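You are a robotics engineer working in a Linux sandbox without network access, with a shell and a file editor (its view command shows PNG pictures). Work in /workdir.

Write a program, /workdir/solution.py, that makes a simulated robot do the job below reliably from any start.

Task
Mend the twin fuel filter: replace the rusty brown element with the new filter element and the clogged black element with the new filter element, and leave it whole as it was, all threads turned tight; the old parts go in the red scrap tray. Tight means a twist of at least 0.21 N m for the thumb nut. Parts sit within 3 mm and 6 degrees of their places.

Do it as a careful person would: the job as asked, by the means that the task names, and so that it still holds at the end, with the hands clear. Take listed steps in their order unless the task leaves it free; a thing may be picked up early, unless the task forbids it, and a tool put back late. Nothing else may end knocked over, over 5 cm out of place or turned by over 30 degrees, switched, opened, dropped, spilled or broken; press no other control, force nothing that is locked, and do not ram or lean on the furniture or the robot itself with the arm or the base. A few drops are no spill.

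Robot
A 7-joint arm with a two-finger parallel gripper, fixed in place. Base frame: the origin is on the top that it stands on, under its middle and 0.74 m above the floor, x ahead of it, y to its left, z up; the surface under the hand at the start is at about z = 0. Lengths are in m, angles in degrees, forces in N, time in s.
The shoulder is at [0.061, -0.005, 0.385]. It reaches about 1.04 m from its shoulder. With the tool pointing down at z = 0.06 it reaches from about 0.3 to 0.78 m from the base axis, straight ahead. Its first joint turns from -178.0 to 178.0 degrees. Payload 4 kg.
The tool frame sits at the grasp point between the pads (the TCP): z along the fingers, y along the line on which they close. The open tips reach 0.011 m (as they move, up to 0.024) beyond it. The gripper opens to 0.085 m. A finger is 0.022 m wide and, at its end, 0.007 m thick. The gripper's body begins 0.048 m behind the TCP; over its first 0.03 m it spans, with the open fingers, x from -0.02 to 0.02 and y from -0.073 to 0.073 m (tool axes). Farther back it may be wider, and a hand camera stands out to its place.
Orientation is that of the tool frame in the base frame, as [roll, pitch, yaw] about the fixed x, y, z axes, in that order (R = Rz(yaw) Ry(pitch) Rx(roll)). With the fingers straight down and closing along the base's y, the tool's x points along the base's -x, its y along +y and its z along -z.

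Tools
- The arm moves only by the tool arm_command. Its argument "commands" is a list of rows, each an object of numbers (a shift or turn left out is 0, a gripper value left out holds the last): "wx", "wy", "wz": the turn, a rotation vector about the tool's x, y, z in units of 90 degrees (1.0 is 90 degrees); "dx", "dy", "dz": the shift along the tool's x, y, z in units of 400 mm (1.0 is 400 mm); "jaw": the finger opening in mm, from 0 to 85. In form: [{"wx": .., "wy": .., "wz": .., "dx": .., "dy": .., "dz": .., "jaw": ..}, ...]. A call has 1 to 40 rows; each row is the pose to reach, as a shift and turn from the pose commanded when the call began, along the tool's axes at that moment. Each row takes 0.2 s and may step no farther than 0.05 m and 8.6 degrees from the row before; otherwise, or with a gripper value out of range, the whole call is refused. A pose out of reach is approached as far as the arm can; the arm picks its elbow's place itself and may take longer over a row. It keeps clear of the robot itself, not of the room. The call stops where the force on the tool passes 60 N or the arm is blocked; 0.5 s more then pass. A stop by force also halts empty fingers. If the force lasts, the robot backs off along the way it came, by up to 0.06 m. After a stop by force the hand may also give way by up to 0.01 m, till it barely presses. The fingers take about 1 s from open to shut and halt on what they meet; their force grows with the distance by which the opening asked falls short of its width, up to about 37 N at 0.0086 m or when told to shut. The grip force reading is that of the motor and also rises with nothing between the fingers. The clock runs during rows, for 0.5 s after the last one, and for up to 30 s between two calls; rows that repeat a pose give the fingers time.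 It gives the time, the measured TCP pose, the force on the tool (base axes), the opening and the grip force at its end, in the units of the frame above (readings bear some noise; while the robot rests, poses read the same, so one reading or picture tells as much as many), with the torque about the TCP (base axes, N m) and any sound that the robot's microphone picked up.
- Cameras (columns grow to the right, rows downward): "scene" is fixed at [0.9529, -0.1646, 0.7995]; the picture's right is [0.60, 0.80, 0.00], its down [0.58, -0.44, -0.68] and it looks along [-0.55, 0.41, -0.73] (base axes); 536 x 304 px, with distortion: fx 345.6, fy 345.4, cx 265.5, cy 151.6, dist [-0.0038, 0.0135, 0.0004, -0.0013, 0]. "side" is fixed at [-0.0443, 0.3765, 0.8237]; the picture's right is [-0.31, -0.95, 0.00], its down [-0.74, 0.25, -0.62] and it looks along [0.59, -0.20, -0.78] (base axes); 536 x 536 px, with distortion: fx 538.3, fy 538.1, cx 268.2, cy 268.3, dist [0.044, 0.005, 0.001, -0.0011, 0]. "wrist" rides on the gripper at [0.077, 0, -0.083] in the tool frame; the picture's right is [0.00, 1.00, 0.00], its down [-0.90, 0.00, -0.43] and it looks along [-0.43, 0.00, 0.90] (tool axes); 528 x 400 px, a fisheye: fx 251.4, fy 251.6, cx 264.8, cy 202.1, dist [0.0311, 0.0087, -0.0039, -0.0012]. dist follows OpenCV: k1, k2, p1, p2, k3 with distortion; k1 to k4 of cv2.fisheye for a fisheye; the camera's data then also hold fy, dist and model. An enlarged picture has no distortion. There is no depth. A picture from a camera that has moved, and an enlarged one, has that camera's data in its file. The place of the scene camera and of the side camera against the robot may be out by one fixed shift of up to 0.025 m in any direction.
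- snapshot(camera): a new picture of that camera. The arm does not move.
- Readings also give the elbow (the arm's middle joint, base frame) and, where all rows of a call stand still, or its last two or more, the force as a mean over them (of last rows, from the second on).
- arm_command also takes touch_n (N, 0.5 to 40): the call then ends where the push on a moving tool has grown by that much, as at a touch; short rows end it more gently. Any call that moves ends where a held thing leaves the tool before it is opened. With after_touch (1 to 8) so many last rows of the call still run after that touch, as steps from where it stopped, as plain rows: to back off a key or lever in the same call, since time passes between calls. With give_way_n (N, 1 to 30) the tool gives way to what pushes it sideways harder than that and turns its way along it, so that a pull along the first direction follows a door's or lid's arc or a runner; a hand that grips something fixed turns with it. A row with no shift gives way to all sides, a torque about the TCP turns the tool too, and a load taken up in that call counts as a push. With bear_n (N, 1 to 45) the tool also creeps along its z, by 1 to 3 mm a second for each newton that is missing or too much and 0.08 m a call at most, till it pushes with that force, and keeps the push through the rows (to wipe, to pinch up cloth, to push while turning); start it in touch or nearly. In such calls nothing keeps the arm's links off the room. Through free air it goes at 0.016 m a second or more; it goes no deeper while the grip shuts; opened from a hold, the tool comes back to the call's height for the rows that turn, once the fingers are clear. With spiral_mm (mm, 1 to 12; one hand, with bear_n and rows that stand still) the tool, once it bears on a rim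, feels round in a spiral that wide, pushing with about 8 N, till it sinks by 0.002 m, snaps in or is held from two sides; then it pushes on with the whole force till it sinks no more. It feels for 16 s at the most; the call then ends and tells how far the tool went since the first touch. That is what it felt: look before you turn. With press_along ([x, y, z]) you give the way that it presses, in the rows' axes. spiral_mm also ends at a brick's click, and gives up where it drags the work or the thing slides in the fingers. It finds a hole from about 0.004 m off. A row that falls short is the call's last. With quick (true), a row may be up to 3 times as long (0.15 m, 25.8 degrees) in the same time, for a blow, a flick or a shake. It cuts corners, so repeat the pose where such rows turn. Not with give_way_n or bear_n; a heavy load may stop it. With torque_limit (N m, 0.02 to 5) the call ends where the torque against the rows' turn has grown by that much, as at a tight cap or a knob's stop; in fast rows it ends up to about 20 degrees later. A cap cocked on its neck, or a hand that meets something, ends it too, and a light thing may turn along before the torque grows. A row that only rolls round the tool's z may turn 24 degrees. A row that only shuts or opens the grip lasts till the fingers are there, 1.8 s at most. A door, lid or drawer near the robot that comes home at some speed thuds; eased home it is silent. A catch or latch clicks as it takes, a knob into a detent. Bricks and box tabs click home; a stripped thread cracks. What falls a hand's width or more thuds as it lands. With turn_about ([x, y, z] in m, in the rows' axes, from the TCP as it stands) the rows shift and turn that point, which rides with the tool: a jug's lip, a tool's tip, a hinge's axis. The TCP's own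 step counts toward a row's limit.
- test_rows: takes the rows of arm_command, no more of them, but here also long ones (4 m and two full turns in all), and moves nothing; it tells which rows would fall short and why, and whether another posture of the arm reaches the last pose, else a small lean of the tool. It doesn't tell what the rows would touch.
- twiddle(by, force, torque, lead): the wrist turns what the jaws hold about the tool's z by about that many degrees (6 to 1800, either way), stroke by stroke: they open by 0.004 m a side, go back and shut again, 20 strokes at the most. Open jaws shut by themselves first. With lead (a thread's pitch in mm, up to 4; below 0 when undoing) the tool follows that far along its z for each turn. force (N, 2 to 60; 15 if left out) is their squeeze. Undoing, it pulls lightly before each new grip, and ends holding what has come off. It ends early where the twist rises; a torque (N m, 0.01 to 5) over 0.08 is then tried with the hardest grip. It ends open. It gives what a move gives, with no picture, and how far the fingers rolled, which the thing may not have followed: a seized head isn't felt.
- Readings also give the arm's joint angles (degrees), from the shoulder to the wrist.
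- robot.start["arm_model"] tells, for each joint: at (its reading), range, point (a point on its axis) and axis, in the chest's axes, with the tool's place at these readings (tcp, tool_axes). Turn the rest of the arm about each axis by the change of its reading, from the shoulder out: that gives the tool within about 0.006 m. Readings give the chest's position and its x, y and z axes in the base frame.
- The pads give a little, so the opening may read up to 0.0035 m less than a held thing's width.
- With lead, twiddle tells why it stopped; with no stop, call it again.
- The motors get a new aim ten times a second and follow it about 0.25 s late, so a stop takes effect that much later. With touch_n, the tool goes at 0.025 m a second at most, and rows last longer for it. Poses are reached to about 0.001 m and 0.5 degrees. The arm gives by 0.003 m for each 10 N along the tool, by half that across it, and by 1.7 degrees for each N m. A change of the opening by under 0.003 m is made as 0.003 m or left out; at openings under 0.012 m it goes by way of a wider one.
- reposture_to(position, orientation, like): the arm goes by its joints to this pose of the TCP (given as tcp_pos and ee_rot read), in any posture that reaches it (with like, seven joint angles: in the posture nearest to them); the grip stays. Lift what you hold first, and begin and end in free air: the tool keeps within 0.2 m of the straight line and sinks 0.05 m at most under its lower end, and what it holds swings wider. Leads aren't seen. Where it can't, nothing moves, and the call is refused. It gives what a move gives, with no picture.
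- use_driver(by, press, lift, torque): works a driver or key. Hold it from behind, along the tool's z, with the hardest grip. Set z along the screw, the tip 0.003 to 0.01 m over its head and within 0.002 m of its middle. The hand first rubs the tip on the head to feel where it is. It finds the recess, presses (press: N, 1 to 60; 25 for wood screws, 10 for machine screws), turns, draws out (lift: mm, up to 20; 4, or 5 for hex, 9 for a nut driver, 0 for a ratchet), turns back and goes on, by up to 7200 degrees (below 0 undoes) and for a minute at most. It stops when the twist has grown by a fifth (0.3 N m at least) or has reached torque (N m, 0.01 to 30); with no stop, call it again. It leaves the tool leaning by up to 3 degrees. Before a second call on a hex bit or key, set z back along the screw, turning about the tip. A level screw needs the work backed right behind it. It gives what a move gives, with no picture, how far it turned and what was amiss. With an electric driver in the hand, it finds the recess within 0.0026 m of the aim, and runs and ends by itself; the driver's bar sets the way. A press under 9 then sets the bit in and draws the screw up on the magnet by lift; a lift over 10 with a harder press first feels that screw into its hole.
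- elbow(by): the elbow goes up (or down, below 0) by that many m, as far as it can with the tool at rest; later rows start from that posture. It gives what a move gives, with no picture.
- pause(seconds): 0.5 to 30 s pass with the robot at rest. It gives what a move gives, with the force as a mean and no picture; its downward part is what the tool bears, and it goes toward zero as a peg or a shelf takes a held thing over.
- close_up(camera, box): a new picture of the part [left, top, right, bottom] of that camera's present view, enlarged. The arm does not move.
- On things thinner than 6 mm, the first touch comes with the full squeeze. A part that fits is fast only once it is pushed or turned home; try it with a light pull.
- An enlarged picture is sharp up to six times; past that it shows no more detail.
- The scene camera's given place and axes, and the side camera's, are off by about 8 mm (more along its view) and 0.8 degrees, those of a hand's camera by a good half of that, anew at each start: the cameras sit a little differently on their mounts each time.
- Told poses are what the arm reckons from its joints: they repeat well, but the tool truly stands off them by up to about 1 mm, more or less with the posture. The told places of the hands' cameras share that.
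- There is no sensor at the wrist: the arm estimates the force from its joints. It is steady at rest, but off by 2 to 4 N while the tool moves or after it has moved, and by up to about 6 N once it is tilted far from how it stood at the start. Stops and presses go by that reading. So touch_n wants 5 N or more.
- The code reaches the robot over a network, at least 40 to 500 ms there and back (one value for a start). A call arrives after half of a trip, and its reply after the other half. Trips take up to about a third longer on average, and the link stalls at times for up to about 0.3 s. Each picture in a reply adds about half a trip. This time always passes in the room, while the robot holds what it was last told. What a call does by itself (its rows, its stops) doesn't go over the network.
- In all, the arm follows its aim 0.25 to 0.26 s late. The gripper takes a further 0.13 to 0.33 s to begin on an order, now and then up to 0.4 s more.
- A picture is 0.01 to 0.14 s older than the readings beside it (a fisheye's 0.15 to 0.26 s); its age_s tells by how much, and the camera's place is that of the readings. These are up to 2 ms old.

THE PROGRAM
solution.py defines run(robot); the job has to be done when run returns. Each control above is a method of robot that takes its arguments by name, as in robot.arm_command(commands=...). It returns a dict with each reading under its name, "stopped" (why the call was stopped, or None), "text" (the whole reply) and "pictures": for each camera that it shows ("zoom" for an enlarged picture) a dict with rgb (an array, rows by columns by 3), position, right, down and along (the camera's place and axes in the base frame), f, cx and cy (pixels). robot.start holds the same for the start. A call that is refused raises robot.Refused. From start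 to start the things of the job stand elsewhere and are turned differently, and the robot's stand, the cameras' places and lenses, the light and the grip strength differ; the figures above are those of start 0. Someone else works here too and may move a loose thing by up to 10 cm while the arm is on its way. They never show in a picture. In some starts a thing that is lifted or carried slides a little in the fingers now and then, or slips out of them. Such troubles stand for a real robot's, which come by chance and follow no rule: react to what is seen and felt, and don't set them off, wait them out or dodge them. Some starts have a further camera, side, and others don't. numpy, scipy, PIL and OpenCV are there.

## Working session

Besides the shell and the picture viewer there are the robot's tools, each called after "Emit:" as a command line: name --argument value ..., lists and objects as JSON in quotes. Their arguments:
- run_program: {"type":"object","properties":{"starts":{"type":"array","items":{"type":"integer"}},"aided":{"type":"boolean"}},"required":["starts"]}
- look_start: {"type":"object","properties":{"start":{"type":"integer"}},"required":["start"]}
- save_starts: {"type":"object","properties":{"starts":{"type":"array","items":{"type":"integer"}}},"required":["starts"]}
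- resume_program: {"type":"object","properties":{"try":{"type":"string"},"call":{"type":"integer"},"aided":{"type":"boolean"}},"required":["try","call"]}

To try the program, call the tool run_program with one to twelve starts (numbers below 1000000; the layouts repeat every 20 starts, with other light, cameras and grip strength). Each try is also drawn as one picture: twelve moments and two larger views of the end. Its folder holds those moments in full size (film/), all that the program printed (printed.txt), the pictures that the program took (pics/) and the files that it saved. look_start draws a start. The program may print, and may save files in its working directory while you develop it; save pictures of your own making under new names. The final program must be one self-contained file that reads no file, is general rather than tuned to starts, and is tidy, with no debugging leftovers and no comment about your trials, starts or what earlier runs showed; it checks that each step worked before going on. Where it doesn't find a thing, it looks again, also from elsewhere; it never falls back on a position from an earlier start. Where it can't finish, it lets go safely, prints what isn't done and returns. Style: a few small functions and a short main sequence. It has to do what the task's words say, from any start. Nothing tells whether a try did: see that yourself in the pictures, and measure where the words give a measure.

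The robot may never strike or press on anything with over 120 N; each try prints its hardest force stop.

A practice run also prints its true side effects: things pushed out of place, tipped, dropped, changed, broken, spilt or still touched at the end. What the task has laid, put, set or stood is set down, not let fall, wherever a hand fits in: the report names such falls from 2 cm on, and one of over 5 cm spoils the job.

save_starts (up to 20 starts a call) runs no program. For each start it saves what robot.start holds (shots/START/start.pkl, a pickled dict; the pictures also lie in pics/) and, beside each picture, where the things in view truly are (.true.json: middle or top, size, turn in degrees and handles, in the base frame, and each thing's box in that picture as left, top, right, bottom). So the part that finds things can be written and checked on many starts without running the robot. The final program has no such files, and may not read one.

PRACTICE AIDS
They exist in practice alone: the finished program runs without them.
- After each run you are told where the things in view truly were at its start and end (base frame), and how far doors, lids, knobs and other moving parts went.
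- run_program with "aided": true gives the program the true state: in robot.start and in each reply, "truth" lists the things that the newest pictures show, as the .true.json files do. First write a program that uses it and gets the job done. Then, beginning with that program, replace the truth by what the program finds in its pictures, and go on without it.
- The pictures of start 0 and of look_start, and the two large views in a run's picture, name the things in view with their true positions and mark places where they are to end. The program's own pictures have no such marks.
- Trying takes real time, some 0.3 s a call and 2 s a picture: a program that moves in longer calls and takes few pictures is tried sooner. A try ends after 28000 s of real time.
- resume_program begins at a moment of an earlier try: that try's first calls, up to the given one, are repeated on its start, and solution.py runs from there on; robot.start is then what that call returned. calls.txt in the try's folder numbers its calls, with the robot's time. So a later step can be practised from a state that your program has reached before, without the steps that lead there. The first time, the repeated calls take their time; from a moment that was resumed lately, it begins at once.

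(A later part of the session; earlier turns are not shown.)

```bash
cd /workdir && cat src/c_vision.py
```

```text
# ---------------------------------------------------------------- finding shapes in pictures

FAINT_EDGE = 0.025
REACHES = (8, 8, 6, 4, 3, 2, 2)
WIDE_REACHES = (14, 12, 10, *REACHES)


def sample(image, pixels):
    """Bilinear values of an image at an array of pixels; zero outside of it."""
    if pixels.size == 0:
        return np.zeros(pixels.shape[:-1] + image.shape[2:])
    grid = pixels.reshape(len(pixels), -1, 2).astype(np.float32)
    return cv2.remap(image, grid, None, cv2.INTER_LINEAR).reshape(pixels.shape[:-1] + image.shape[2:])


def edge_tensor(rgb, blur):
    """Products (xx, xy, yy) of the gradient of log brightness, summed over the colours."""
    level = np.log(cv2.GaussianBlur(rgb, (0, 0), blur) + 20)
    gx, gy = cv2.Sobel(level, -1, 1, 0, scale=0.125), cv2.Sobel(level, -1, 0, 1, scale=0.125)
    return np.dstack([(gx * gx).sum(2), (gx * gy).sum(2), (gy * gy).sum(2)])


def visible_edges(eye, bodies, others=()):
    """Points and tangents of the bodies' edges that neither they nor `others` cover."""
    curves = [(body, *body.shape.edges(body.local(eye))) for body in bodies]
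    points, tangents = joined([(body.point(on), along @ body.R.T) for body, on, along in curves])
    sights = unit(eye - points)
    rays = points[:, None] + sights[:, None] * np.r_[0.8, 1.5, 3, 5, 8:170:6][:, None] * MM
    seen = np.ones(len(points), bool)
    for body in (*bodies, *others):
        offsets = body.p - points
        near = seen & (norm(offsets) ** 2 - np.maximum((offsets * sights).sum(axis=1), 0) ** 2 < body.size ** 2)
        if near.any():
            seen[near] = body.distance(rays[near]).min(axis=1) > -0.2 * MM
    return points[seen], tangents[seen]


class View:
    """A picture of the wrist camera, taken with the tool at the pose `tool`."""

    def __init__(self, picture, tool):
        self.rgb = np.asarray(picture["rgb"], np.float32)
        self.camera = Pose(np.array(picture["position"]), np.array([picture[k] for k in ("right", "down", "along")]).T)
        self.f, self.centre = picture["f"], np.array([picture["cx"], picture["cy"]])
        self.fisheye = picture["dist"] if picture.get("model") == "fisheye" else None
        self.tool = tool
        self.tensor = edge_tensor(self.rgb, 1.0)
        self.clear = np.ones(self.rgb.shape[:2], np.float32)

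    def correct(self, mount):
        """Shift and turn the camera by a mounting error, given in the tool's axes."""
        self.camera = self.camera.moved(self.tool.R @ mount[:3], rotation(self.tool.R @ mount[3:]))

    def pixels(self, seen):
        """The pixels of points that are given in the camera's axes."""
        if self.fisheye is None:
            return self.centre + self.f * seen[..., :2] / np.maximum(seen[..., 2:], 0.005)
        angle = np.arctan2(norm(seen[..., :2]), seen[..., 2])[..., None]
        return self.centre + self.f * unit(seen[..., :2]) * angle * np.polyval([*self.fisheye[::-1], 1], angle ** 2)

    def project(self, points):
        return self.pixels(self.camera.local(points))

    def pixel_size(self, point):
        return norm(point - self.camera.p) / self.f

    def shows(self, points):
        return sample(self.clear, self.project(points)) > 0.99

    def hide(self, bodies):
        """Leave out what these bodies cover."""
        for body in bodies:
            if self.camera.local(body.p)[2] > 0.02:
                cv2.fillConvexPoly(self.clear, cv2.convexHull(self.project(body.corners).astype(np.int32)), 0)

    def outline(self, bodies, others=()):
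        """Points, pixels and picture normals of the bodies' edges, as far as the picture shows them."""
        points, tangents = visible_edges(self.camera.p, bodies, others)
        points, tangents = (x[self.shows(points)] for x in (points, tangents))
        pixels = self.project(points)
        along = unit(self.project(points + 0.1 * MM * tangents) - pixels)
        return points, pixels, np.c_[-along[:, 1], along[:, 0]]

    def nearest_edges(self, pixels, normals, reach):
        """For each pixel, the offset along its normal to the likeliest edge, and that edge's quality."""
        offsets = np.arange(-np.ceil(reach) - 1, np.ceil(reach) + 2)
        xx, xy, yy = np.moveaxis(sample(self.tensor, pixels[:, None] + offsets[:, None] * normals[:, None]), 2, 0)
        nx, ny = normals[:, :1], normals[:, 1:]
        power = np.maximum(xx * nx * nx + 2 * xy * nx * ny + yy * ny * ny, 0)
        quality = (power / (power + 6 * (xx + yy - power) + FAINT_EDGE ** 2))[:, 1:-1]
        before, here, after = np.sqrt(power[:, :-2]), np.sqrt(power[:, 1:-1]), np.sqrt(power[:, 2:])
        quality = quality * ((here >= before) & (here > after))
        nearness = np.exp(-0.7 * (offsets[1:-1] / reach) ** 2)
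        best = np.arange(len(pixels)), np.argmax(quality * here ** 0.25 * nearness, axis=1)
        bend = np.maximum(2 * here - before - after, 1e-9)
        return offsets[1:-1][best[1]] + np.clip((after - before)[best] / bend[best] / 2, -0.5, 0.5), quality[best]

    def match(self, bodies, others=()):
        """The share of the bodies' outline that the picture confirms; a short outline proves less."""
        points, pixels, normals = self.outline(bodies, others)
        slack = max(0.8, 0.35 * MM / self.pixel_size(bodies[0].p))
        offsets, quality = self.nearest_edges(pixels, normals, 2 * slack)
        return (np.sum(quality * np.exp(-0.5 * (offsets / slack) ** 2)) + 15) / (len(points) + 75)

    def scan(self, guesses, span, cell):
        """Slide each guess, a list of bodies, by up to `span` either way on its level.

        The picture is rectified to a grid of `cell`. Gives each guess's score and its best place."""
        eye, centre = self.camera.p, guesses[0][0].p
        outlines = []
        for bodies in guesses:
            points, tangents = visible_edges(eye, bodies)
            on, ahead = (eye + (p - eye) * (centre[2] - eye[2]) / (p[:, 2:] - eye[2]) for p in (points, points + MM * tangents))
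            outlines.append((np.rint((on - centre)[:, :2] / cell).astype(int), unit(ahead - on)))
        half, free = max(np.abs(cells).max() for cells, _ in outlines), int(np.ceil(span / cell))
        ticks = np.arange(-half - free, half + free + 1) * cell
        grid = centre + np.stack(np.broadcast_arrays(ticks, ticks[:, None], 0), axis=-1)
        xx, xy, yy = cv2.split(edge_tensor(sample(self.rgb, self.project(grid)), 1.1))
        clear = cv2.erode(self.shows(grid).astype(np.float32), np.ones((5, 5)))
        directions = np.dstack([xx - yy, 2 * xy]) * (clear / (xx + yy + (2 * FAINT_EDGE) ** 2))[..., None]
        found = []
        for bodies, (cells, along) in zip(guesses, outlines):
            template = np.zeros((2 * half + 1, 2 * half + 1, 2), np.float32)
            np.add.at(template, tuple(cells.T[::-1] + half),
                      np.c_[along[:, 1] ** 2 - along[:, 0] ** 2, -2 * along[:, 0] * along[:, 1]] / len(cells))
            _, score, _, spot = cv2.minMaxLoc(cv2.matchTemplate(directions, template, cv2.TM_CCORR))
            shift = np.r_[np.array(spot) - free, 0] * cell * (eye[2] - bodies[0].p[2]) / (eye[2] - centre[2])
            found.append((score, [body.moved(shift) for body in bodies]))
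        return found


def ranked(scored):
    return sorted(scored, key=lambda entry: -entry[0])


def leeway(shift, turned, axes=np.eye(3)):
    """The weight of a pose guess that is good to `shift` mm along and `turned` degrees about some axes."""
    spread = np.r_[np.array(shift) * MM, np.radians(turned)]
    both = np.kron(np.eye(2), axes)
    return both @ np.diag(spread ** -2.0) @ both.T


def edge_equations(view, bodies, others, reach):
    """Weighted linear equations, in pixels, for a small motion of the bodies and of the camera's mount."""
    points, pixels, normals = view.outline(bodies, others)
    offsets, quality = view.nearest_edges(pixels, normals, reach)
    nudged = view.project(points[:, None] + 0.1 * MM * np.eye(3)) - pixels[:, None]
    slope = (nudged * normals[:, None]).sum(axis=2) / (0.1 * MM)
    rows = np.c_[slope, np.cross(points - bodies[0].p, slope),
                 -slope @ view.tool.R, np.cross(slope, points - view.camera.p) @ view.tool.R]
    weight = np.sqrt(quality / (1 + (2.5 * offsets / reach) ** 2)) / reach
    return rows * weight[:, None], offsets * weight


def fit(views, bodies, prior, others=(), reaches=REACHES, mount_prior=None):
    """Move the bodies, as one, until their outlines lie on the pictures' edges.

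    With `mount_prior` the views' camera mounting is adjusted too. Gives the bodies and that adjustment."""
    size = 6 if mount_prior is None else 12
    weight, total = np.zeros((size, size)), np.zeros(size)
    weight[:6, :6] = prior
    if mount_prior is not None:
        weight[6:, 6:] = mount_prior
    for reach in reaches:
        rows, offsets = joined([edge_equations(view, bodies, others, reach) for view in views])
        rows = rows[:, :size]
        step = np.linalg.solve(rows.T @ rows + weight, rows.T @ offsets - weight @ total)
        total += step
        bodies = [body.moved(step[:3], rotation(step[3:6]), bodies[0].p) for body in bodies]
        if mount_prior is not None:
            for view in views:
                view.correct(step[6:])
    return bodies, total[6:]


def recognise(view, guesses, span, prior, others=()):
    """The best match of a single body within `span` of any of the guesses, as (match, body).

    The body keeps the axis of a guess unless another one matches clearly better."""
    def fitted(start, weight=prior):
        bodies = fit([view], [start], weight, others)[0]
        return view.match(bodies, others), bodies[0]

    cell = max(guesses[0].shape.radius / 35, 0.5 * MM, view.pixel_size(guesses[0].p))
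    found = ranked(view.scan([[guess] for guess in guesses], span, cell))
    body = ranked(fitted(start) for start in [guesses[0]] + [bodies[0] for _, bodies in found[:8]])[0][1]
    nudged = [body.moved(view.camera.R @ shift * MM, rotation(np.radians(pitch) * view.tool.R[:, 1]))
              for shift in ([0, 0, 0], [0, -1, 0], [0, 1, 0], [0, 0, -4], [0, 0, 4]) for pitch in (0, -4, 4)]
    match, body = ranked(map(fitted, nudged))[0]
    axis = min((guess.axis for guess in guesses), key=lambda axis: angle_between(axis, body.axis))
    plain = fitted(body.moved(0, swing(body.axis, axis)), prior + leeway([99] * 3, [0.01, 0.01, 99], swing(UP, axis)))
    return plain if plain[0] > match - 0.06 else (match, body)
```

```bash
cd /workdir && cat src/d_arm.py src/e_bench.py
```

```text
# ---------------------------------------------------------------- the arm and its camera

SHOULDER = np.array([0.06, 0.0, 0.385])
TRAVEL_HEIGHT = 0.275
ROLL_RANGE = 145
HAND_LENGTH, WRIST_NEAREST, WRIST_FARTHEST = 0.31, 0.235, 0.732


def azimuth(p):
    return bearing(p - SHOULDER)


def hand_down(p, roll=0):
    """The tool pointing down at p; with no roll its camera is on the side away from the robot."""
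    return Pose(p, turn("xyz", [180, 0, azimuth(p) + roll]))


def arm_coordinates(pose):
    """Reach, azimuth, height, roll and lean (two values) of a tool pose."""
    lean = swing(UP, -pose.axis)
    roll = wrap(bearing(lean.T @ pose.R[:, 0]) - azimuth(pose.p))
    return np.r_[norm((pose.p - SHOULDER)[:2]), azimuth(pose.p), pose.p[2], roll, np.degrees(rotation_vector(lean)[:2])]


def pose_at(reach, direction, height, roll, *lean):
    p = at_height(SHOULDER, height) + reach * turn("z", direction)[:, 0]
    return hand_down(p, roll).moved(0, rotation(np.radians([*lean, 0])))


def roll_of(pose):
    return arm_coordinates(pose)[3]


def wrist_of(pose):
    return pose.p - HAND_LENGTH * pose.axis - SHOULDER


def reachable(pose):
    wrist = wrist_of(pose)
    return norm(wrist[:2]) > WRIST_NEAREST and norm(wrist) < WRIST_FARTHEST and abs(roll_of(pose)) < ROLL_RANGE


def raised(pose, height):
    """The pose at another height, drawn into the ring that the arm reaches there."""
    pose = replace(pose, p=at_height(pose.p, height))
    wrist = wrist_of(pose)
    reach = np.clip(norm(wrist[:2]), WRIST_NEAREST + 0.025, np.sqrt((WRIST_FARTHEST - 0.012) ** 2 - wrist[2] ** 2))
    return pose.moved(at_height(wrist, 0) * (reach / norm(wrist[:2]) - 1))


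class Arm:
    """Moves the tool between poses of the base frame and takes pictures with the wrist camera."""

    def __init__(self, robot):
        self.robot = robot
        self.read(robot.start)
        self.aim = self.pose
        self.lens = View(robot.start["pictures"]["wrist"], self.pose)
        self.mount = np.zeros(6)

    def read(self, reply):
        self.pose = Pose(np.array(reply["tcp_pos"]), turn("xyz", reply["ee_rot"]))
        self.width, self.twist = reply["width"], reply["torque"][2]

    def send(self, steps, jaw=None, **limits):
        """Run steps (shift and rotation vector in the aim's axes). Tells whether one of the limits ended them."""
        keys, units = ("dx", "dy", "dz", "wx", "wy", "wz"), np.repeat([0.4, np.pi / 2], 3)
        fingers = {} if jaw is None else {"jaw": float(jaw / MM)}
        reply = self.robot.arm_command(commands=[dict(zip(keys, (step / units).tolist()), **fingers) for step in steps],
                                       **limits)
        self.read(reply)
        self.aim = self.pose
        stopped = reply["stopped"] or ""
        if "left the tool" in stopped:
            raise Slip("a part slipped from the fingers")
        if stopped and not limits:
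            raise Trouble(f"the arm was stopped: {stopped}")
        return bool(stopped)

    def go(self, *poses, jaw=None, stride=0.047, **limits):
        """Pass through the poses, on arcs round the robot and without winding up the wrist."""
        marks, path = [arm_coordinates(pose) for pose in (self.aim, *poses)], []
        for start, end in zip(marks, marks[1:]):
            reach, direction, height, roll, *lean = end - start
            length = norm(np.array([reach, np.radians(direction) * max(start[0], end[0]), height]))
            count = int(max(length / stride, norm(np.array([direction + roll, *lean])) / 7.2)) + 1
            path += [pose_at(*mark) for mark in np.linspace(start, end, count + 1)[1:]]
        for first in range(0, len(path), 40):
            stopped = self.send([np.r_[self.aim.local(pose.p), rotation_vector(self.aim.R.T @ pose.R)]
                                 for pose in path[first:first + 40]], jaw, **limits)
        return stopped

    def travel(self, pose, jaw=None):
        """Go to the pose, over the top of everything unless it is close by."""
        over = [] if is_near(pose, self.pose, 9) else [raised(end, max(end.p[2], TRAVEL_HEIGHT)) for end in (self.pose, pose)]
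        self.go(*over, pose, jaw=jaw)

    def settle(self, pose):
        """Go to the pose and take out what the arm misses it by."""
        for _ in range(3):
            self.go(pose)
            if apart(pose, self.pose) < 0.4 * MM:
                break

    def touch(self, pose, force=6):
        """Go slowly toward the pose; tells whether something was met on the way."""
        return self.go(pose, touch_n=force)

    def grip(self, opening):
        self.send([np.zeros(6)], opening)

    def roll(self, angle, lead=0.0, **limits):
        """Turn clockwise about the tool's axis, advancing by `lead` for each turn."""
        end = np.array([0, 0, lead * angle / 360, 0, 0, np.radians(angle)])
        return self.send(np.linspace(0 * end, end, int(abs(angle) / 23.5) + 2)[1:], **limits)

    def unwind(self, p):
        """Go to p by the joints, with the elbow up and the wrist in the middle of its range."""
        direction = float(azimuth(p))
        self.read(self.robot.reposture_to(position=p.tolist(), orientation=[180, 0, direction],
                                          like=[direction, 20, 0, 85, 0, 75, 0]))
        self.aim = self.pose

    def view(self, reply, camera):
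        view = View(reply["pictures"][camera], self.pose)
        view.correct(self.mount)
        view.hide(hand_bodies(self.pose, self.width)[2:])
        return view

    def look_around(self):
        return self.view(self.robot.snapshot(camera="wrist"), "wrist")

    def look_at(self, point, radius):
        """An enlarged picture of what lies within `radius` of the point."""
        seen = self.lens.camera.local(self.lens.tool.point(self.pose.local(point) - self.mount[:3]))
        size = np.array(self.lens.clear.shape[::-1])
        half = min(self.lens.f * np.arctan(radius / norm(seen)), size.min() / 2)
        middle = np.clip(self.lens.pixels(seen), half, size - half)
        box = np.r_[middle - half, middle + half].astype(int).tolist()
        return self.view(self.robot.close_up(camera="wrist", box=box), "zoom")

    def overlook(self, point, radius, roll):
        """Go high above the point and look down at it aslant."""
        pose = hand_down(point, roll)
        self.travel(raised(pose.moved(0.04 * pose.R[:, 0]), 0.3))
        return self.look_at(point, radius)


# ---------------------------------------------------------------- what is where

SEEN, CERTAIN = 0.36, 0.5
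ON_LEVEL = leeway([9, 9, 0.01], [0.001, 0.001, 3])
LOOSE = leeway([9, 9, 4], [8, 8, 8])


@dataclass(eq=False)
class Part:
    """A part, its place (x along the filter, z of its middle) when fitted, and where it was seen last."""
    name: str
    shape: object
    x: float
    z: float
    body: Body = None

    @property
    def opening(self):
        return self.shape.width + 0.018


def resting(shape, p, level, yaw=0):
    """The ways in which a part may lie at p on a surface of height `level`."""
    if shape is BAR:
        turns = [(0, a) for a in range(-90, 90, 5)]
    else:
        turns = [(0, 0), (180, 0), *((90, a) for a in range(0, 360, 15)), *((20, a) for a in range(0, 360, 45))]
    bodies = [Body(p, turn("yz", [tilt, yaw + a]), shape) for tilt, a in turns]
    return [body.moved((level - body.foot) * UP) for body in bodies]


def laid(body, p):
    """The body on a level surface at p: upright, on its side or upside down, whichever is nearest."""
    axis = at_height(body.axis, 0) if 45 < body.tilt < 135 else np.sign(body.axis[2]) * UP
    body = body.moved(p - body.p, swing(body.axis, axis))
    return body.moved((p[2] - body.foot) * UP)


def spun(body, step=15):
    return [body.moved(0, turn("z", a)) for a in range(0, 360, step)]


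def is_red(view, body):
    red, green, blue = sample(view.rgb, view.project(body.point(circle(0.04, 0 * UP, 24)[0]))).T
    return np.mean(red > 1.4 * np.maximum(green, blue) + 5) > 0.4


def grips(body, leans=(0, -20, 20, 40)):
    """Tool poses in which the fingers close across the body's width."""
    shape, up = body.shape, body.axis * np.sign(body.axis[2])
    if shape is BAR:
        headings = body.yaw + np.array([0, 180])
    elif 45 < body.tilt < 135:
        headings, up = bearing(body.axis) + np.array([0, 180]), UP
    else:
        headings = azimuth(body.p) + np.arange(-135, 136, 15)
    # A standing element is taken by its upper rim, since the stud would meet the palm otherwise.
    bite = 0.017 if shape in (OLD_ELEMENT, NEW_ELEMENT) and body.tilt < 45 else -0.21 * shape.width
    foot = ((body.corners - body.p) @ up).min()
    for heading, lean in itertools.product(headings, leans):
        axes = swing(UP, up) @ turn("xyz", [180, 0, heading]) @ turn("y", lean)
        tips = body.p + up * max(bite, foot + 0.001 + 0.011 * abs(np.sin(np.radians(lean))))
        yield Pose(tips - tip_reach(shape.width) * axes[:, 2], axes)


def backed_off(pose):
    return pose.moved(-0.06 * pose.axis)


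def gaps(tool, opening, bodies):
    """How much room each of the bodies leaves the hand."""
    boxes = hand_bodies(tool, opening)
    corners = np.concatenate([box.corners for box in boxes])
    return np.array([min(body.distance(corners).min(), *(box.distance(body.corners).min() for box in boxes))
                     for body in bodies])


class Bench:
    """Keeps track of the filter, the tray and the parts, and looks for them with the wrist camera."""

    def __init__(self, arm, parts):
        self.arm, self.parts = arm, parts
        self.plate = self.tray = self.board = None

    def seat(self, part):
        return placed(self.plate, part.shape, part.x, 0, part.z)

    def on_stud(self, part):
        return part.body is not None and apart(part.body, self.seat(part)) < 0.008 and part.body.tilt < 20

    def mounted(self, but=None):
        return [part for part in self.parts if part is not but and self.on_stud(part)]

    def others(self, part):
        return [other.body for other in self.parts if other is not part and other.body is not None]

    def neighbours(self, part, p, distance):
        """What stands on the table within that distance of p, besides the part itself."""
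        bodies = [*head_bodies(self.plate), *casting_bodies(self.plate), self.tray, self.board, *self.others(part)]
        return [body for body in bodies if body.distance(at_height(p, body.p[2])) < distance]

    def spots(self, places):
        """Points on the board or on the table beside it, given in the board's frame."""
        points = [self.board.point([x, y, 0]) for x, y in places]
        return [at_height(p, self.board.top if self.board.distance(p) < 0 else 0) for p in points]

    def room(self, part, pose):
        """How much room things leave the open hand at this pose; none if the arm cannot get there."""
        if not (reachable(pose) and reachable(backed_off(pose))):
            return np.array([-1.0])
        behind_board = Body(self.board.point([0, 0.245, 0.13]), self.board.R @ turn("x", -30), Block((900, 10, 320)))
        bodies = [body for body in self.neighbours(part, pose.p, 0.2) if body is not self.tray]
        return gaps(pose, part.opening, [*bodies, *tray_walls(self.tray), behind_board])

    def roomiest(self, part, poses):
        """Of some tool poses, the one that leaves the open hand the most room and strains the wrist least."""
        best, least = None, np.inf
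        for strain, pose in sorted(((8 * (180 - pose.tilt) + abs(roll_of(pose)) / 9, pose) for pose in poses),
                                   key=lambda entry: entry[0]):
            if strain < least:
                room = self.room(part, pose) / MM
                cost = strain + np.sum(np.maximum(10 - room, 0) ** 2 + 500 * (room < -1))
                if cost < least and room.min() > -3:
                    best, least = pose, cost
        if best is None:
            raise Astray(f"the hand has no room at the {part.name}")
        return best

    def find_filter(self):
        """Find the board by its layout, looking from one side after another, then measure the filter on it."""
        for direction in (0, 40, -40, 80, -80, 0):
            view = self.arm.look_around()
            layouts = [board_bodies(Pose(self.arm.pose.p, turn("z", yaw))) for yaw in np.arange(0, 360, 1.5)]
            found = ranked(entry for entry in view.scan(layouts, 0.5, 5 * MM) if is_red(view, entry[1][1]))
            if found and found[0][0] > 0.3:
                self.plate = found[0][1][0]
                self.arm.unwind(at_height(self.plate.p, 0.36))
                if self.calibrate():
                    return
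            self.arm.unwind(pose_at(0.5, direction, 0.42, 0, 0, 0).p)
        raise Trouble("the filter is not to be seen")

    def calibrate(self):
        """Measure the whole filter and the camera's mounting together, from three sides."""
        views, stack = [], [part for part in self.parts if part.shape is not NEW_ELEMENT]
        for roll, aside, height in ((70, -0.07, 0.25), (70, 0.07, 0.24), (-25, 0, 0.25), (-115, -0.07, 0.24), (-115, 0.07, 0.25)):
            pose = hand_down(at_height(self.plate.p, height), roll)
            self.arm.go(pose.moved(aside * pose.R[:, 1]), jaw=0.085)
            views.append(self.arm.look_at(at_height(self.plate.p, 0.14), 0.1))
        top = [self.seat(part) for part in stack if part.shape is not OLD_ELEMENT]
        guesses = [[body.moved(rise * MM * UP) for body in top] for rise in range(-24, 25, 3)]
        shifts = np.concatenate([ranked(view.scan(guesses, 0.04, 1.2 * MM))[0][1][0].p - top[0].p for view in views])
        rough = np.linalg.lstsq(np.vstack([np.c_[np.eye(3, 2), -view.tool.R] for view in views]), shifts, rcond=None)[0]
        self.plate, mount = self.plate.moved(np.r_[rough[:2], 0]), np.r_[rough[2:], 0, 0, 0]
        for view in views:
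            view.correct(mount)
        bodies, fine = fit(views, head_bodies(self.plate) + [self.seat(part) for part in stack], ON_LEVEL,
                           casting_bodies(self.plate), WIDE_REACHES, leeway([4] * 3, [0.5] * 3))
        if np.mean([view.match(bodies, casting_bodies(bodies[0])) for view in views]) < 0.33:
            return False
        self.arm.mount = mount + fine
        self.plate, self.tray, self.board, _ = board_bodies(bodies[0])
        for part in stack:
            part.body = self.seat(part)
        return True

    def find_flat(self, body, name):
        """Find the plate or the tray near where it was."""
        guesses = [[body.moved(0, turn("z", a))] for a in range(-44, 45, 2)]
        for roll in (0, -70, 70):
            view = self.arm.overlook(body.p, 0.21, roll)
            found = fit([view], ranked(view.scan(guesses, 0.13, 2.5 * MM))[0][1], ON_LEVEL)[0]
            if view.match(found) > 0.3:
                return found[0]
        raise Trouble(f"the {name} is not to be seen")

    def shift_filter(self, plate, but):
        for part in self.mounted(but):
            part.body = part.body.carried(self.plate, plate)
        self.plate = plate

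    def follow_filter(self, part):
        """Measure the filter again, as it creeps under the work, from where the hand is over the part's stud."""
        view = self.arm.look_at(at_height(self.seat(part).p, 0.13), 0.11)
        bodies = head_bodies(self.plate) + [self.seat(other) for other in self.mounted(part)]
        others = casting_bodies(self.plate) + [part.body]
        starts = [self.plate.R @ shift * MM for shift in ([0, 0, 0], [4, 0, 0], [-4, 0, 0], [0, 4, 0], [0, -4, 0])]
        fits = [fit([view], [body.moved(shift) for body in bodies], ON_LEVEL, others, WIDE_REACHES)[0] for shift in starts]
        match, bodies = ranked((view.match(bodies, others), bodies) for bodies in fits)[0]
        if match > 0.32:
            self.shift_filter(bodies[0], part)
        return match > 0.32

    def is_possible(self, part, body):
        """Whether the part could be there without reaching into the table or into something else."""
        core = np.vstack([body.p, (body.p + body.corners) / 2])
        solids = self.others(part) + casting_bodies(self.plate)[:1]
        return core[:, 2].min() > -0.006 and all(np.mean(solid.distance(core) < -0.006) < 0.2 for solid in solids)

    def inspect(self, part, guess):
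        """Look closely for the part about the guess, from where the hand is. Gives (match, body)."""
        view = self.arm.look_at(guess.p, guess.size + 0.025)
        guesses = [guess.moved(rise * MM * UP) for rise in (0, -8, 8, 17, 26)]
        guesses += resting(part.shape, guess.p, guess.foot, guess.yaw)
        taller = [body for body in self.neighbours(part, guess.p, 0.1) if body.top > guess.p[2] and body is not self.tray]
        match, body = recognise(view, guesses, 0.02, LOOSE, taller)
        return match * self.is_possible(part, body), body

    def candidates(self, part, centre, roll):
        """The likeliest bodies of the part in an overview of the area about `centre`, on top of things or below."""
        view = self.arm.overlook(at_height(centre, 0.03), 0.2, roll)
        tiles = [centre + [x, y, 0] for x, y in itertools.product(np.linspace(-0.15, 0.15, 6), repeat=2)]
        things = [body for body in self.neighbours(part, centre, 0.3) if body.top > 0.015 and body.shape not in (TRAY, PLATE)]
        found, cell = [], max(part.shape.radius / 25, MM)
        for support in [*sorted(things, key=lambda body: -body.top), None]:
            for tile in tiles:
                if support is None or support.distance(at_height(tile, support.p[2])) < 0.03:
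                    guesses = [[body] for body in resting(part.shape, tile, support.top if support else 0.008)]
                    found += [(score, bodies[0]) for score, bodies in ranked(view.scan(guesses, 0.033, cell))[:1]]
            view.hide([support] if support else [])
        chosen = []
        for score, body in ranked(found):
            if score > 0.3 and self.is_possible(part, body) and all(apart(body, other) > 0.02 for other in chosen):
                chosen.append(body)
        return chosen[:3]

    def search(self, part, near):
        """Look for the part near a place and then all over the table, each area from two sides."""
        self.arm.go(raised(self.arm.pose, 0.3))
        self.arm.grip(0.085)
        areas, found = [self.board.point([x, y, 0]) for x in (-0.36, -0.12, 0.12, 0.36) for y in (0.1, -0.11, -0.3)], []
        for centre in sorted([near] + areas, key=lambda p: norm(p - near)):
            for roll in (-70, 70):
                for guess in self.candidates(part, centre, roll):
                    found = ranked([*found, self.inspect(part, guess)])
                    if found[0][0] > CERTAIN:
                        return found[0][1]
        if not found or found[0][0] < SEEN:
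            raise Astray(f"the {part.name} is not to be seen")
        return found[0][1]

    def locate(self, part):
        """Bring the open hand over the part and measure it there, searching for it if it is gone."""
        for _ in range(4):
            guess = part.body = part.body or self.search(part, self.arm.pose.p)
            self.arm.travel(backed_off(self.roomiest(part, grips(guess))), part.opening)
            match, body = self.inspect(part, guess)
            if match > SEEN:
                part.body = body
                return
            if self.on_stud(part) and not self.follow_filter(part):
                self.shift_filter(self.find_flat(self.plate, "filter"), None)
            else:
                part.body = None
        raise Astray(f"the {part.name} is not to be seen from close by")
```

```bash
cd /workdir && cat src/f_job.py
```

```text
# ---------------------------------------------------------------- handling the parts

PITCH = 1.25 * MM
THREAD = 7.7 * MM
FIRM_TWIST = 0.42
PARKING = {BOWL: [(-0.04, -0.18), (0.05, -0.18)], NUT: [(0.16, -0.085), (0.22, -0.085)], BAR: [(0.17, -0.21)]}
FREE_PLACES = [(x, y) for y in (-0.2, -0.28) for x in (0.05, -0.05, 0.15, -0.13, 0.25, 0.33)]
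TRAY_PLACES = [(-0.056, 0.023), (-0.014, -0.023), (-0.056, -0.023), (-0.014, 0.023), (0.02, 0), (0.055, 0)]


class Fitter:
    """Moves parts between the filter, the table and the tray, and checks where they end."""

    def __init__(self, arm, bench):
        self.arm, self.bench = arm, bench
        self.held, self.held_at, self.blocked = None, None, []

    def grasp(self, part, pose):
        """Close the fingers on the part, after a last look that it is still there."""
        self.arm.travel(backed_off(pose), part.opening)
        self.arm.touch(pose, 8)
        match, body = self.bench.inspect(part, part.body)
        if match < SEEN or norm(body.p - part.body.p) > 0.006 or norm(self.arm.pose.p - pose.p) > 0.004:
            self.blocked.append(pose)
            raise Slip(f"the {part.name} is not between the fingers")
        self.arm.touch(pose.moved(body.p - part.body.p), 8)
        self.arm.grip(0)
        if not 0.75 * part.shape.width < self.arm.width < part.shape.width + 0.004:
            self.blocked.append(pose)
            raise Slip(f"the fingers missed the {part.name}")
        part.body = body.moved(-self.arm.pose.local(body.p)[1] * self.arm.pose.R[:, 1])
        self.held, self.held_at = part, self.arm.pose

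    def in_hand(self):
        """Where the held part is now if it has not moved in the fingers."""
        part = self.held
        if self.arm.width < 0.7 * part.shape.width:
            raise Slip(f"the {part.name} slipped from the fingers")
        part.body, self.held_at = part.body.carried(self.held_at, self.arm.pose), self.arm.pose
        return part.body

    def look_in_hand(self):
        """Measure how the held part has slid or swung in the fingers."""
        body, tool = self.in_hand(), self.arm.pose
        guesses = [body.moved(slide * MM * tool.axis, rotation(np.radians(swung) * tool.R[:, 1]))
                   for slide in (0, 5, 10) for swung in sorted(range(-30, 31, 6), key=abs)]
        view = self.arm.look_at(body.p, body.size + 0.015)
        match, body = recognise(view, guesses, 0.012, leeway([4, 1, 4], [1, 8, 1], tool.R))
        if match > SEEN:
            self.held.body, self.held_at = body, self.arm.pose

    def tool_for(self, target):
        """The tool pose that brings the held part to the target."""
        return self.arm.pose.carried(self.in_hand(), target)

    def handiest(self, targets):
        """Of some targets for the held part, the one that suits the hand best."""
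        poses = [self.tool_for(target) for target in targets]
        return targets[poses.index(self.bench.roomiest(self.held, poses))]

    def release(self, part):
        self.held = None
        self.arm.grip(part.opening)
        self.arm.go(backed_off(self.arm.pose))

    def untried_grips(self, part):
        """The grips at the part, without those that are like one that has failed lately."""
        poses = list(grips(part.body))
        return [pose for pose in poses if not any(is_near(pose, failed, 25) for failed in self.blocked[-3:])] or poses

    def take(self, part, pose=None):
        """Grasp the part, unscrew it if it is on a thread, and lift it straight up."""
        self.grasp(part, pose or self.bench.roomiest(part, self.untried_grips(part)))
        if part.shape is NUT and self.bench.on_stud(part):
            self.unscrew(part)
        clear = STUD_TOP + 0.01 - self.in_hand().foot if self.bench.on_stud(part) else 0.06
        self.arm.go(self.arm.pose.moved(clear * UP), stride=0.02)
        self.in_hand()

    def lower(self, target):
        """Lower the held part to the target and let go. If it bears on something else, lift it again."""
        self.look_in_hand()
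        above, pose = self.arm.pose, self.tool_for(target)
        self.arm.go(replace(pose, p=at_height(pose.p, above.p[2])))
        for force in (6, 9):
            self.arm.touch(pose.moved(-0.014 * UP), force)
            if self.in_hand().foot < target.foot + 0.006:
                self.release(self.held)
                return True
        self.arm.go(above)
        return False

    def set_down(self, spots, suits=bool):
        """Set the held part down on the first of the spots that is free, turned in a way that suits."""
        part = self.held
        for spot in 2 * spots:
            if all(other.distance(at_height(spot, other.p[2])) > part.shape.radius + 0.002 for other in self.bench.others(part)):
                with contextlib.suppress(Astray):
                    target = self.handiest(list(filter(suits, spun(laid(self.in_hand(), spot)))))
                    self.arm.travel(self.tool_for(target).moved(0.06 * UP))
                    if self.lower(target):
                        return
        raise Trouble(f"there is no free place for the {part.name}")

    def park(self, part):
        self.set_down(self.bench.spots(PARKING.get(part.shape, []) + FREE_PLACES))

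    def is_parked(self, part):
        clear = all(body.distance(part.body.p) > 0.03 for body in (self.bench.plate, self.bench.tray))
        return clear and part.body.tilt < 10 and part.body.foot < 0.02

    def put_in_tray(self, part):
        self.set_down([self.bench.tray.point([x, y, -0.01]) for x, y in TRAY_PLACES])

    def is_in_tray(self, part):
        inside = np.abs(self.bench.tray.local(part.body.p))[:2] < TRAY.half[:2] - part.shape.radius + 0.005
        return inside.all() and part.body.p[2] < 0.051

    def quarter_turns(self, part, body):
        """The grips with which the hand can tip the body toward upright where it lies, each with the outcome."""
        if self.bench.neighbours(part, body.p, body.size + 0.005):
            return
        for grip in sorted(grips(body, [-30]), key=lambda pose: abs(roll_of(pose))):
            tipped = laid(body.moved(0, rotation(np.pi / 2 * grip.R[:, 1])), at_height(body.p, 0))
            if tipped.tilt < body.tilt - 45 and all(
                    self.bench.room(part, pose).min() > 0.005 for pose in (grip, grip.carried(body, tipped))):
                yield grip, tipped

    def turn_over(self, part):
        """Give a fallen part a quarter turn toward upright, or lay it where the hand has room for that."""
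        grip, tipped = next(self.quarter_turns(part, part.body), (None, None))
        elsewhere = [spot for spot in self.bench.spots(FREE_PLACES) if norm(spot - part.body.p) > 0.05]
        self.take(part, grip)
        if grip:
            self.arm.go(self.tool_for(tipped).moved(0.04 * UP))
        if not (grip and self.lower(tipped)):
            self.set_down(elsewhere, lambda body: any(self.quarter_turns(part, body)))

    def put_on_stud(self, part):
        """Thread the held part on to its stud; if it will not go, park it for a fresh grip."""
        for _ in range(3):
            target = self.handiest(spun(self.bench.seat(part), 180 if part.shape is BAR else 15))
            entry = (STUD_TOP + 0.003 - target.foot) * UP
            beside = self.tool_for(target).moved(entry + 0.02 * UP)
            self.arm.travel(beside.moved(-0.05 * beside.R[:, 0]))
            self.look_in_hand()
            plate = self.bench.plate
            if angle_between(part.body.axis, -self.arm.pose.axis) > 10:
                break
            if not self.bench.follow_filter(part):
                self.bench.shift_filter(self.bench.find_flat(plate, "filter"), part)
                continue
            home = self.tool_for(target.carried(plate, self.bench.plate))
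            self.arm.go(home.moved(entry + 0.012 * UP))
            self.arm.settle(home.moved(entry))
            if self.push_home(home.moved((THREAD if part.shape is NUT else 0) * UP)):
                self.in_hand()
                self.release(part)
                self.bench.follow_filter(part)
                return
            self.arm.go(self.arm.pose.moved(entry), stride=0.02)
        self.park(part)

    def push_home(self, home):
        """Lower the tool until the part bears at `home`, feeling for the hole if it catches on the way."""
        for attempt in range(4):
            bears = self.arm.touch(replace(self.arm.pose, p=at_height(self.arm.pose.p, home.p[2] - 0.007)))
            if self.arm.pose.p[2] < home.p[2] + 0.003:
                return bears
            if attempt in (1, 2):
                self.arm.send(np.zeros((2, 6)), bear_n=6, spiral_mm=3)
        return False

    def is_fitted(self, part):
        seat = self.bench.seat(part)
        rise = THREAD if part.shape is NUT else 0
        return apart(part.body, seat) < 0.004 and -0.006 < part.body.p[2] - seat.p[2] < rise + 0.003 and part.body.tilt < 6

    def bring(self, part, put, arrived):
        """Take and put the part until it is seen to have arrived. What falls is found and put properly again."""
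        fallen = False
        for _ in range(16):
            self.bench.locate(part)
            if arrived(part) and not fallen:
                return
            try:
                if part.body.tilt > 45 and part.shape is not BAR:
                    self.turn_over(part)
                else:
                    self.take(part)
                    put(part)
                fallen = False
            except Slip:
                if self.held:
                    seat, fallen = self.bench.seat(part), True
                    part.body = seat if apart(seat, self.arm.pose) < 0.02 else None
                self.release(part)
        raise Trouble(f"the {part.name} does not stay in its place")

    # ------------------------------------------------------------ threads

    def regrip(self, roll):
        """Open a little, turn the hand to this roll and close again."""
        self.arm.grip(NUT.width + 0.01)
        self.arm.roll(roll_of(self.arm.pose) - roll)
        self.arm.grip(0)

    def unscrew(self, nut):
        """Turn the held nut off, stroke by stroke, until it follows a light pull."""
        rise = nut.body.p[2] - nut.z
        self.held = None
        for _ in range(14):
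            stroke = ROLL_RANGE - roll_of(self.arm.pose)
            self.arm.roll(-stroke, PITCH)
            rise += PITCH * stroke / 360
            if rise > THREAD - 0.5 * MM:
                start = self.arm.pose
                if not self.arm.touch(start.moved(0.006 * UP)):
                    self.held = nut
                    return
                self.arm.go(start)
            self.regrip(-ROLL_RANGE)
        raise Trouble(f"the {nut.name} does not come off")

    def feel_round(self, angle, steps):
        """Turn in small steps and give the torque reading after each."""
        for _ in range(steps):
            self.arm.roll(angle / steps)
            yield self.arm.twist

    def turn_tight(self):
        """Turn the nut on in small steps until two readings show a firm twist; single readings scatter."""
        firm = 0
        for _ in range(9):
            self.arm.grip(NUT.width + 0.01)
            self.arm.roll(roll_of(self.arm.pose) - ROLL_RANGE)
            idle = np.mean(list(self.feel_round(20, 6)))
            self.arm.grip(0)
            for twist in self.feel_round(2 * ROLL_RANGE - 20, 27):
                firm += twist - idle > FIRM_TWIST
                if firm == 2:
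                    return True
        return False

    def tighten(self, nut):
        """Run the nut down its thread and tighten it, until it both feels tight and is seen to be home."""
        for _ in range(3):
            self.fit(nut)
            tight = False
            with contextlib.suppress(Slip):
                self.grasp(nut, hand_down(next(grips(replace(nut.body, R=np.eye(3)))).p, roll_of(self.arm.pose)))
                self.held = None
                for _ in range(7 if nut.body.p[2] - nut.z > THREAD - 0.002 else 0):
                    self.regrip(ROLL_RANGE)
                    if self.arm.roll(2 * ROLL_RANGE, PITCH, torque_limit=0.5):
                        break
                tight = self.turn_tight()
            self.release(nut)
            nut.body = self.bench.seat(nut)
            self.bench.follow_filter(nut)
            self.bench.locate(nut)
            if tight and self.is_fitted(nut) and nut.body.p[2] < nut.z + 0.0025:
                return
        raise Trouble(f"the {nut.name} does not come tight")

    # ------------------------------------------------------------ the steps of the job

    def find_spare(self, part):
        part.body = self.bench.search(part, self.bench.board.point([-0.17, 0.06, 0]))

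    def take_off(self, part):
        """Park the part; one that has fallen out of reach waits until the filter is bare."""
        try:
            self.bring(part, self.park, self.is_parked)
        except Astray:
            if self.bench.on_stud(part):
                raise

    def scrap(self, part):
        self.bench.tray = self.bench.find_flat(self.bench.tray, "scrap tray")
        self.bring(part, self.put_in_tray, self.is_in_tray)

    def gather(self, part):
        if part.body is None or not self.is_parked(part):
            self.bring(part, self.park, self.is_parked)

    def fit(self, part):
        self.bring(part, self.put_on_stud, self.is_fitted)

    def withdraw(self):
        """Set down whatever is held and take the hand clear of everything."""
        if self.held:
            with contextlib.suppress(Slip):
                self.park(self.held)
        self.arm.grip(min(self.arm.width + 0.018, 0.085))
        self.arm.go(raised(self.arm.pose, 0.36))


def run(robot):
    sides = list(zip(("first", "second"), STUDS_AT))
    nuts = [Part(f"{side} thumb nut", NUT, x, 0.1675) for side, x in sides]
    bar = Part("clamp bar", BAR, 0, 0.155)
    bowls = [Part(f"{side} bowl", BOWL, x, 0.134) for side, x in sides]
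    old = [Part(f"{side} old element", OLD_ELEMENT, x, 0.094) for side, x in sides]
    new = [Part(f"{side} new element", NEW_ELEMENT, x, 0.094) for side, x in sides]
    kept = [*nuts, bar, *bowls]

    arm = Arm(robot)
    bench = Bench(arm, kept + old + new)
    fitter = Fitter(arm, bench)
    plan = [("find", fitter.find_spare, new), ("take off", fitter.take_off, kept), ("scrap", fitter.scrap, old),
            ("lay ready", fitter.gather, kept), ("fit", fitter.fit, [*new, *bowls, bar]),
            ("tighten", fitter.tighten, nuts), ("check on", fitter.scrap, old)]
    steps = [(f"{verb} the {part.name}", action, part) for verb, action, parts in plan for part in parts]
    try:
        bench.find_filter()
        while steps:
            _, action, part = steps[0]
            action(part)
            steps.pop(0)
    except (Trouble, robot.Refused) as trouble:
        print(f"Stopped, as {trouble}. Not done: " + "; ".join(name for name, _, _ in steps))
    with contextlib.suppress(Trouble, robot.Refused):
        fitter.withdraw()
```

```bash
cd /workdir && cat devtail.py x_drop.py x_notight.py x_short.py ed.py ds.py rv.py; cat sm.sh rec.sh
```

```text
# ======================================================== DEV ONLY
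import pickle as _pk, sys as _sys, os as _os, time as _time, traceback as _tb, glob as _glob
np.set_printoptions(precision=1, suppress=True, linewidth=250)
_LOG = None; _T = {'truth': [], 'n': 0}
def _log(*a): print(*a, file=_LOG)
def _fb(b):
    return 'None' if b is None else f'{b.p*1000} tilt {b.tilt:.1f} yaw {b.yaw:.1f}'
class _Proxy:
    def __init__(s, robot, replay=None, upto=0):
        s.r = robot; s.Refused = robot.Refused; s.replay, s.upto = replay, upto
        s.start = _pk.load(open(f'{replay}/c0000.pkl', 'rb')) if replay else robot.start
        _pk.dump(dict(s.start), open('c0000.pkl', 'wb'))
    def __getattr__(s, name):
        def call(**kw):
            _T['n'] += 1; n = _T['n']
            if n <= s.upto:
                r = _pk.load(open(f'{s.replay}/c{n:04d}.pkl', 'rb')); assert r['_name'] == name, (n, r['_name'], name)
            else:
                try: r = dict(getattr(s.r, name)(**kw))
                except s.Refused as e: _log('REFUSED', name, kw, e); raise
            r['_name'] = name; _pk.dump(r, open(f'c{n:04d}.pkl', 'wb'))
            if r.get('truth'): _T['truth'] = r['truth']
            f = _sys._getframe(1); st = []
            while f and f.f_code.co_name not in ('run', 'bring'):
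                if f.f_code.co_name[0] not in '<_': st.append(f.f_code.co_name)
                f = f.f_back
            rows = kw.pop('commands', None); extra = [l for l in r['text'].split('\n') if l.startswith(('stopped', 'heard', 'out of')) or 'reach' in l or 'spiral' in l or 'heard' in l]
            rd = f"{r['clock']:.1f}s p{np.array(r['tcp_pos'])*1000} r{r['ee_rot']} F{np.array(r['wrist_force'])} T{r['torque'][2]} w{r['width']*1000:.1f} q{r['joint angles'][2]:.0f},{r['joint angles'][6]:.0f}" if 'tcp_pos' in r else ''
            _log(f"#{n} {'<'.join(st[:3][name=='arm_command':])} {len(rows) if rows else ''} {kw if rows and kw else ''} {rd}", *[e[:150] for e in extra])
            return r
        return call
def _truth(b):
    nm = {NUT: 'nut', BAR: 'bar', BOWL: 'bowl', NEW_ELEMENT: 'new', OLD_ELEMENT: 'element', PLATE: 'head', TRAY: 'tray'}[b.shape]
    ts = [t for t in _T['truth'] if nm in t['name']]
    if not ts: return ''
    t = min(ts, key=lambda t: norm(t['centre'] - b.p)); return f"ERR {(b.p-t['centre'])*1000} T tilt {t['tilt']} yaw {t['yaw']}"
_rec = recognise
def recognise(view, guesses, *a, **k):
    t0 = _time.time(); m, b = _rec(view, guesses, *a, **k)
    nm = [k for k in ('NUT', 'BAR', 'BOWL', 'NEW_ELEMENT', 'OLD_ELEMENT', 'PLATE', 'TRAY') if globals()[k] is b.shape][0]
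    _log(f'    REC {_sys._getframe(1).f_code.co_name}<{_sys._getframe(2).f_code.co_name} {nm} {m:.2f} {_fb(b)} d{(b.p-guesses[0].p)*1000} {_truth(b)} {_time.time()-t0:.1f}s')
    nof = lambda x: ([k for k, v in globals().items() if v is x.shape][0], x.p, x.R)
    args = dict(guesses=[nof(g) for g in guesses], span=a[0], prior=a[1], others=[nof(o) for o in (a[2] if len(a) > 2 else ())], who=_sys._getframe(1).f_code.co_name + '<' + _sys._getframe(2).f_code.co_name)
    _pk.dump((nm, m, b.p, b.R, view.camera.p, view.camera.R, args), open(f"r{_T['n']:04d}.pkl", 'wb'))
    return m, b
_ranked = ranked
def ranked(x):
    r = _ranked(x); who = _sys._getframe(1).f_code.co_name
    if who in ('follow_filter', 'find_filter') and r: _log(f'    {who} {r[0][0]:.2f} {_fb(r[0][1][0])} {_truth(r[0][1][0])}')
    if who == 'candidates' and x is _sys._getframe(1).f_locals['found']: _log('    cands', *[f'{s:.2f} {_fb(b)};' for s, b in r[:4]])
    return r
def _wrap(cls, name, after=None):
    f = getattr(cls, name)
    def _g(self, *a, **k):
        if not after: _log(f'== {name}', *[x.name for x in a if isinstance(x, Part)])
        r = f(self, *a, **k)
        if after: _log(f'    {name} ->', _fb(r) + _truth(r) if isinstance(r, Body) else r, after(self))
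        return r
    setattr(cls, name, _g)
for _n in ('find_spare', 'take_off', 'scrap', 'fit', 'tighten', 'turn_over'): _wrap(Fitter, _n)
_wrap(Bench, 'search')
_wrap(Bench, 'calibrate', lambda s: f'{s.arm.mount[:3]*1000} {np.degrees(s.arm.mount[3:])} {_fb(s.plate)} {_truth(s.plate)}')
_wrap(Bench, 'find_flat', lambda s: '')
def _init(self, *a): Exception.__init__(self, *a); _log('!!', type(self).__name__, *a)
Trouble.__init__ = _init
_run = run
REPLAY = None
def run(robot):
    global _LOG
    _LOG = open('log.txt', 'w', buffering=1)
    try: _run(_Proxy(robot, *(REPLAY or ())))
    except Exception as e:
        _tb.print_exc(file=_LOG); print('CRASH', repr(e)[:300])
    _log('END')
# dev only: let parts fall at random moments of a carry to practise the recovery
_send = Arm.send
_D = {'rng': None, 'left': 4}
def send(self, steps, jaw=None, **limits):
    if _D['rng'] is None: _D['rng'] = np.random.default_rng(int(self.lens.f * 1e4) + SEED)
    f = _sys._getframe(1); names = []
    while f: names.append(f.f_code.co_name); f = f.f_back
    if 'travel' in names and ('set_down' in names or 'put_on_stud' in names) and 'turn_over' not in names and 'withdraw' not in names and _D['left'] and _D['rng'].random() < PDROP:
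        _D['left'] -= 1
        k = int(_D['rng'].integers(0, len(steps)))
        keys, units = ("dx", "dy", "dz", "wx", "wy", "wz"), np.repeat([0.4, np.pi / 2], 3)
        rows = [dict(zip(keys, (s / units).tolist()), **({'jaw': self.width * 1000 + 6} if i >= k else {})) for i, s in enumerate(steps[:k + 4])]
        self.read(self.robot.arm_command(commands=rows)); self.aim = self.pose
        self.robot.pause(seconds=1)
        raise Slip('DEV DROP')
    return _send(self, steps, jaw, **limits)
Arm.send = send
send.__code__ = send.__code__.replace(co_name='send')
SEED, PDROP = 1, 0.4
Fitter.tighten = Fitter.fit
def _stop(self, part): raise Trouble('dev stop')
Fitter.take_off=_stop
def sub(p,a,b,new):
    p=P.get(p,p); s=open(p).read(); i=s.index(a); j=s.index(b,i) if b else len(s)
    open(p,'w').write(s[:i]+new+s[j:])
def rep(p,a,b):
    p=P.get(p,p); s=open(p).read(); assert a in s,(p,a); open(p,'w').write(s.replace(a,b))
import glob
P={f.split('/')[-1][0]:f for f in glob.glob('/workdir/src/*.py')}
from rv import *
def dataset(runs,nm,who=None,good=True):
    out=[]
    for a in runs:
      for f in sorted(glob.glob(f'/workdir/runs/{a}_start*/r*.pkl')):
        d=pickle.load(open(f,'rb'))
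        if d[0]!=nm or len(d)<7 or (who and who not in d[6]['who']): continue
        v=getview(f.split('/')[-2],int(f[-8:-4])); v.tag=f.split('/')[-2].replace('start','')+':'+str(int(f[-8:-4]))
        mk=lambda t:Body(t[1],t[2],globals()[t[0]])
        v.args=d[6]; v.guesses=[mk(t) for t in d[6]['guesses']]; v.others=[mk(t) for t in d[6]['others']]
        key={'NUT':'nut','BAR':'bar','BOWL':'bowl','NEW_ELEMENT':'new','OLD_ELEMENT':'element'}[nm]
        ts=[t for t in v.truth if key in t['name']]
        v.t=min(ts,key=lambda t:norm(t['centre']-v.body.p)) if ts else None
        v.ok=bool(v.t) and norm(v.t['centre']-v.body.p)<0.007
        if v.ok or not good: out.append(v)
    return out
# review tool for runs made with devtail:  python rv.py out.png cols H run:n run:n ...
import glob,pickle,sys,time,os,re
for f in sorted(glob.glob('/workdir/src/*.py')): exec(compile(open(f).read(),f,'exec'))
from mont import mont
np.set_printoptions(precision=2,suppress=True,linewidth=200)
def rep(run,n): return pickle.load(open(f'/workdir/runs/{run}/c{n:04d}.pkl','rb'))
def mount_of(run):
    for l in open(f'/workdir/runs/{run}/log.txt'):
        if 'calibrate -> True' in l:
            a=re.findall(r'\[([^\]]*)\]',l); return np.r_[np.array(a[0].split(),float)*MM,np.radians(np.array(a[1].split(),float))]
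    return np.zeros(6)
def getview(run,n,mount=True):
    r=rep(run,n); k=n
    while 'tcp_pos' not in rep(run,k): k-=1
    m=rep(run,k); tool=Pose(np.array(m['tcp_pos']),turn('xyz',m['ee_rot']))
    pic=r['pictures'].get('zoom') or r['pictures']['wrist']
    v=View(pic,tool); v.truth=r.get('truth',[]); v.width=m['width']
    if mount: v.correct(mount_of(run))
    f=f'/workdir/runs/{run}/r{n:04d}.pkl'; v.body=None
    if os.path.exists(f):
        nm,mt,p,R,cp,cR=pickle.load(open(f,'rb'))[:6]
        if mount: v.camera=Pose(cp,cR)
        v.body=Body(p,R,globals()[nm]); v.m=mt
    v.hide(hand_bodies(tool,m['width'])[2:])
    return v
def draw(v,bodies,others=(),sc=2,gamma=0.7,txt=''):
    im=(255*(v.rgb[:,:,::-1]/255)**gamma*(0.7+0.3*v.clear[...,None])).astype(np.uint8); im=cv2.resize(im,None,fx=sc,fy=sc,interpolation=cv2.INTER_CUBIC)
    if bodies:
        pts,px,n=v.outline(bodies,others)
        if len(px):
            o,q=v.nearest_edges(px,n,2)
            for p,oo,qq in zip(px,o,q): cv2.circle(im,tuple(int(x) for x in ((p+0.5)*sc-0.5)*16),30,(0,255,0) if qq>0.4 and abs(oo)<1.5 else (255,0,255),-1,cv2.LINE_AA,4)
    cv2.putText(im,txt,(5,22*sc),0,0.7*sc,(0,255,255),2)
    return im
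def show(items,out,cols=3,H=400,bare=False):
    ims=[]
    for it in items:
        run,n=it.split(':'); run=run.replace('_','_start') if 'start' not in run else run
        for k in n.split(','):
            v=getview(run,int(k)); ims.append(draw(v,[v.body] if v.body and not bare else [],txt=f'{run} {k} '+(f'{v.m:.2f}' if v.body else '')))
    mont(ims,out,cols,H)
if __name__=='__main__':
    show([a for a in sys.argv[4:] if a!='bare'],sys.argv[1],int(sys.argv[2]),int(sys.argv[3]),'bare' in sys.argv)
#!/bin/bash
# summary of a run log: sm.sh run [from] [to] [all]
awk -v a=${2:-0} -v b=${3:-99999} -v all=${4:-0} '/^#/{n=substr($1,2)+0; if(all&&n>=a&&n<=b&&$2!~/^look_at/)print; next} n>=a&&n<=b{print n,$0}' /workdir/runs/${1/_/_start}/log.txt | sed -E 's/ +/ /g; s/\[ /[/g; s/ \]/]/g; s/REC //; s/_ELEMENT//; s/ tilt / t/g; s/ yaw / y/g; s/inspect<//; s/look_in_hand</H:/; s/ [0-9.]+s$//; s/stopped: the force on the tool changed.*/TOUCH/; s/, /,/g' | cut -c1-${5:-200}
#!/bin/bash
# recovery story of a run
/workdir/sm.sh $1 ${2:-0} ${3:-99999} | grep -v "cands\|File\|~\|\^\|follow_f\|find_f" | awk '{ if($2=="=="||$2=="!!"){printf "\n%s",$0} else if($3~/^(NUT|BAR|BOWL|NEW|OLD)$/){ e=$0; sub(/.*ERR \[/,"",e); split(e,a,/[] ]/); d=sqrt(a[1]^2+a[2]^2+a[3]^2); t=$8; sub(/\..*/,"",t); printf " | %s %s %s %s%s",$1,substr($2,1,1),substr($4,2),t,(d>6?"X":"") } }' | sed 's/== search [a-z ]*/S /' | tr '\n' '~' | sed -E 's/~([0-9]+ S )/ \1/g' | tr '~' '\n' | cut -c1-${4:-400}; echo
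```

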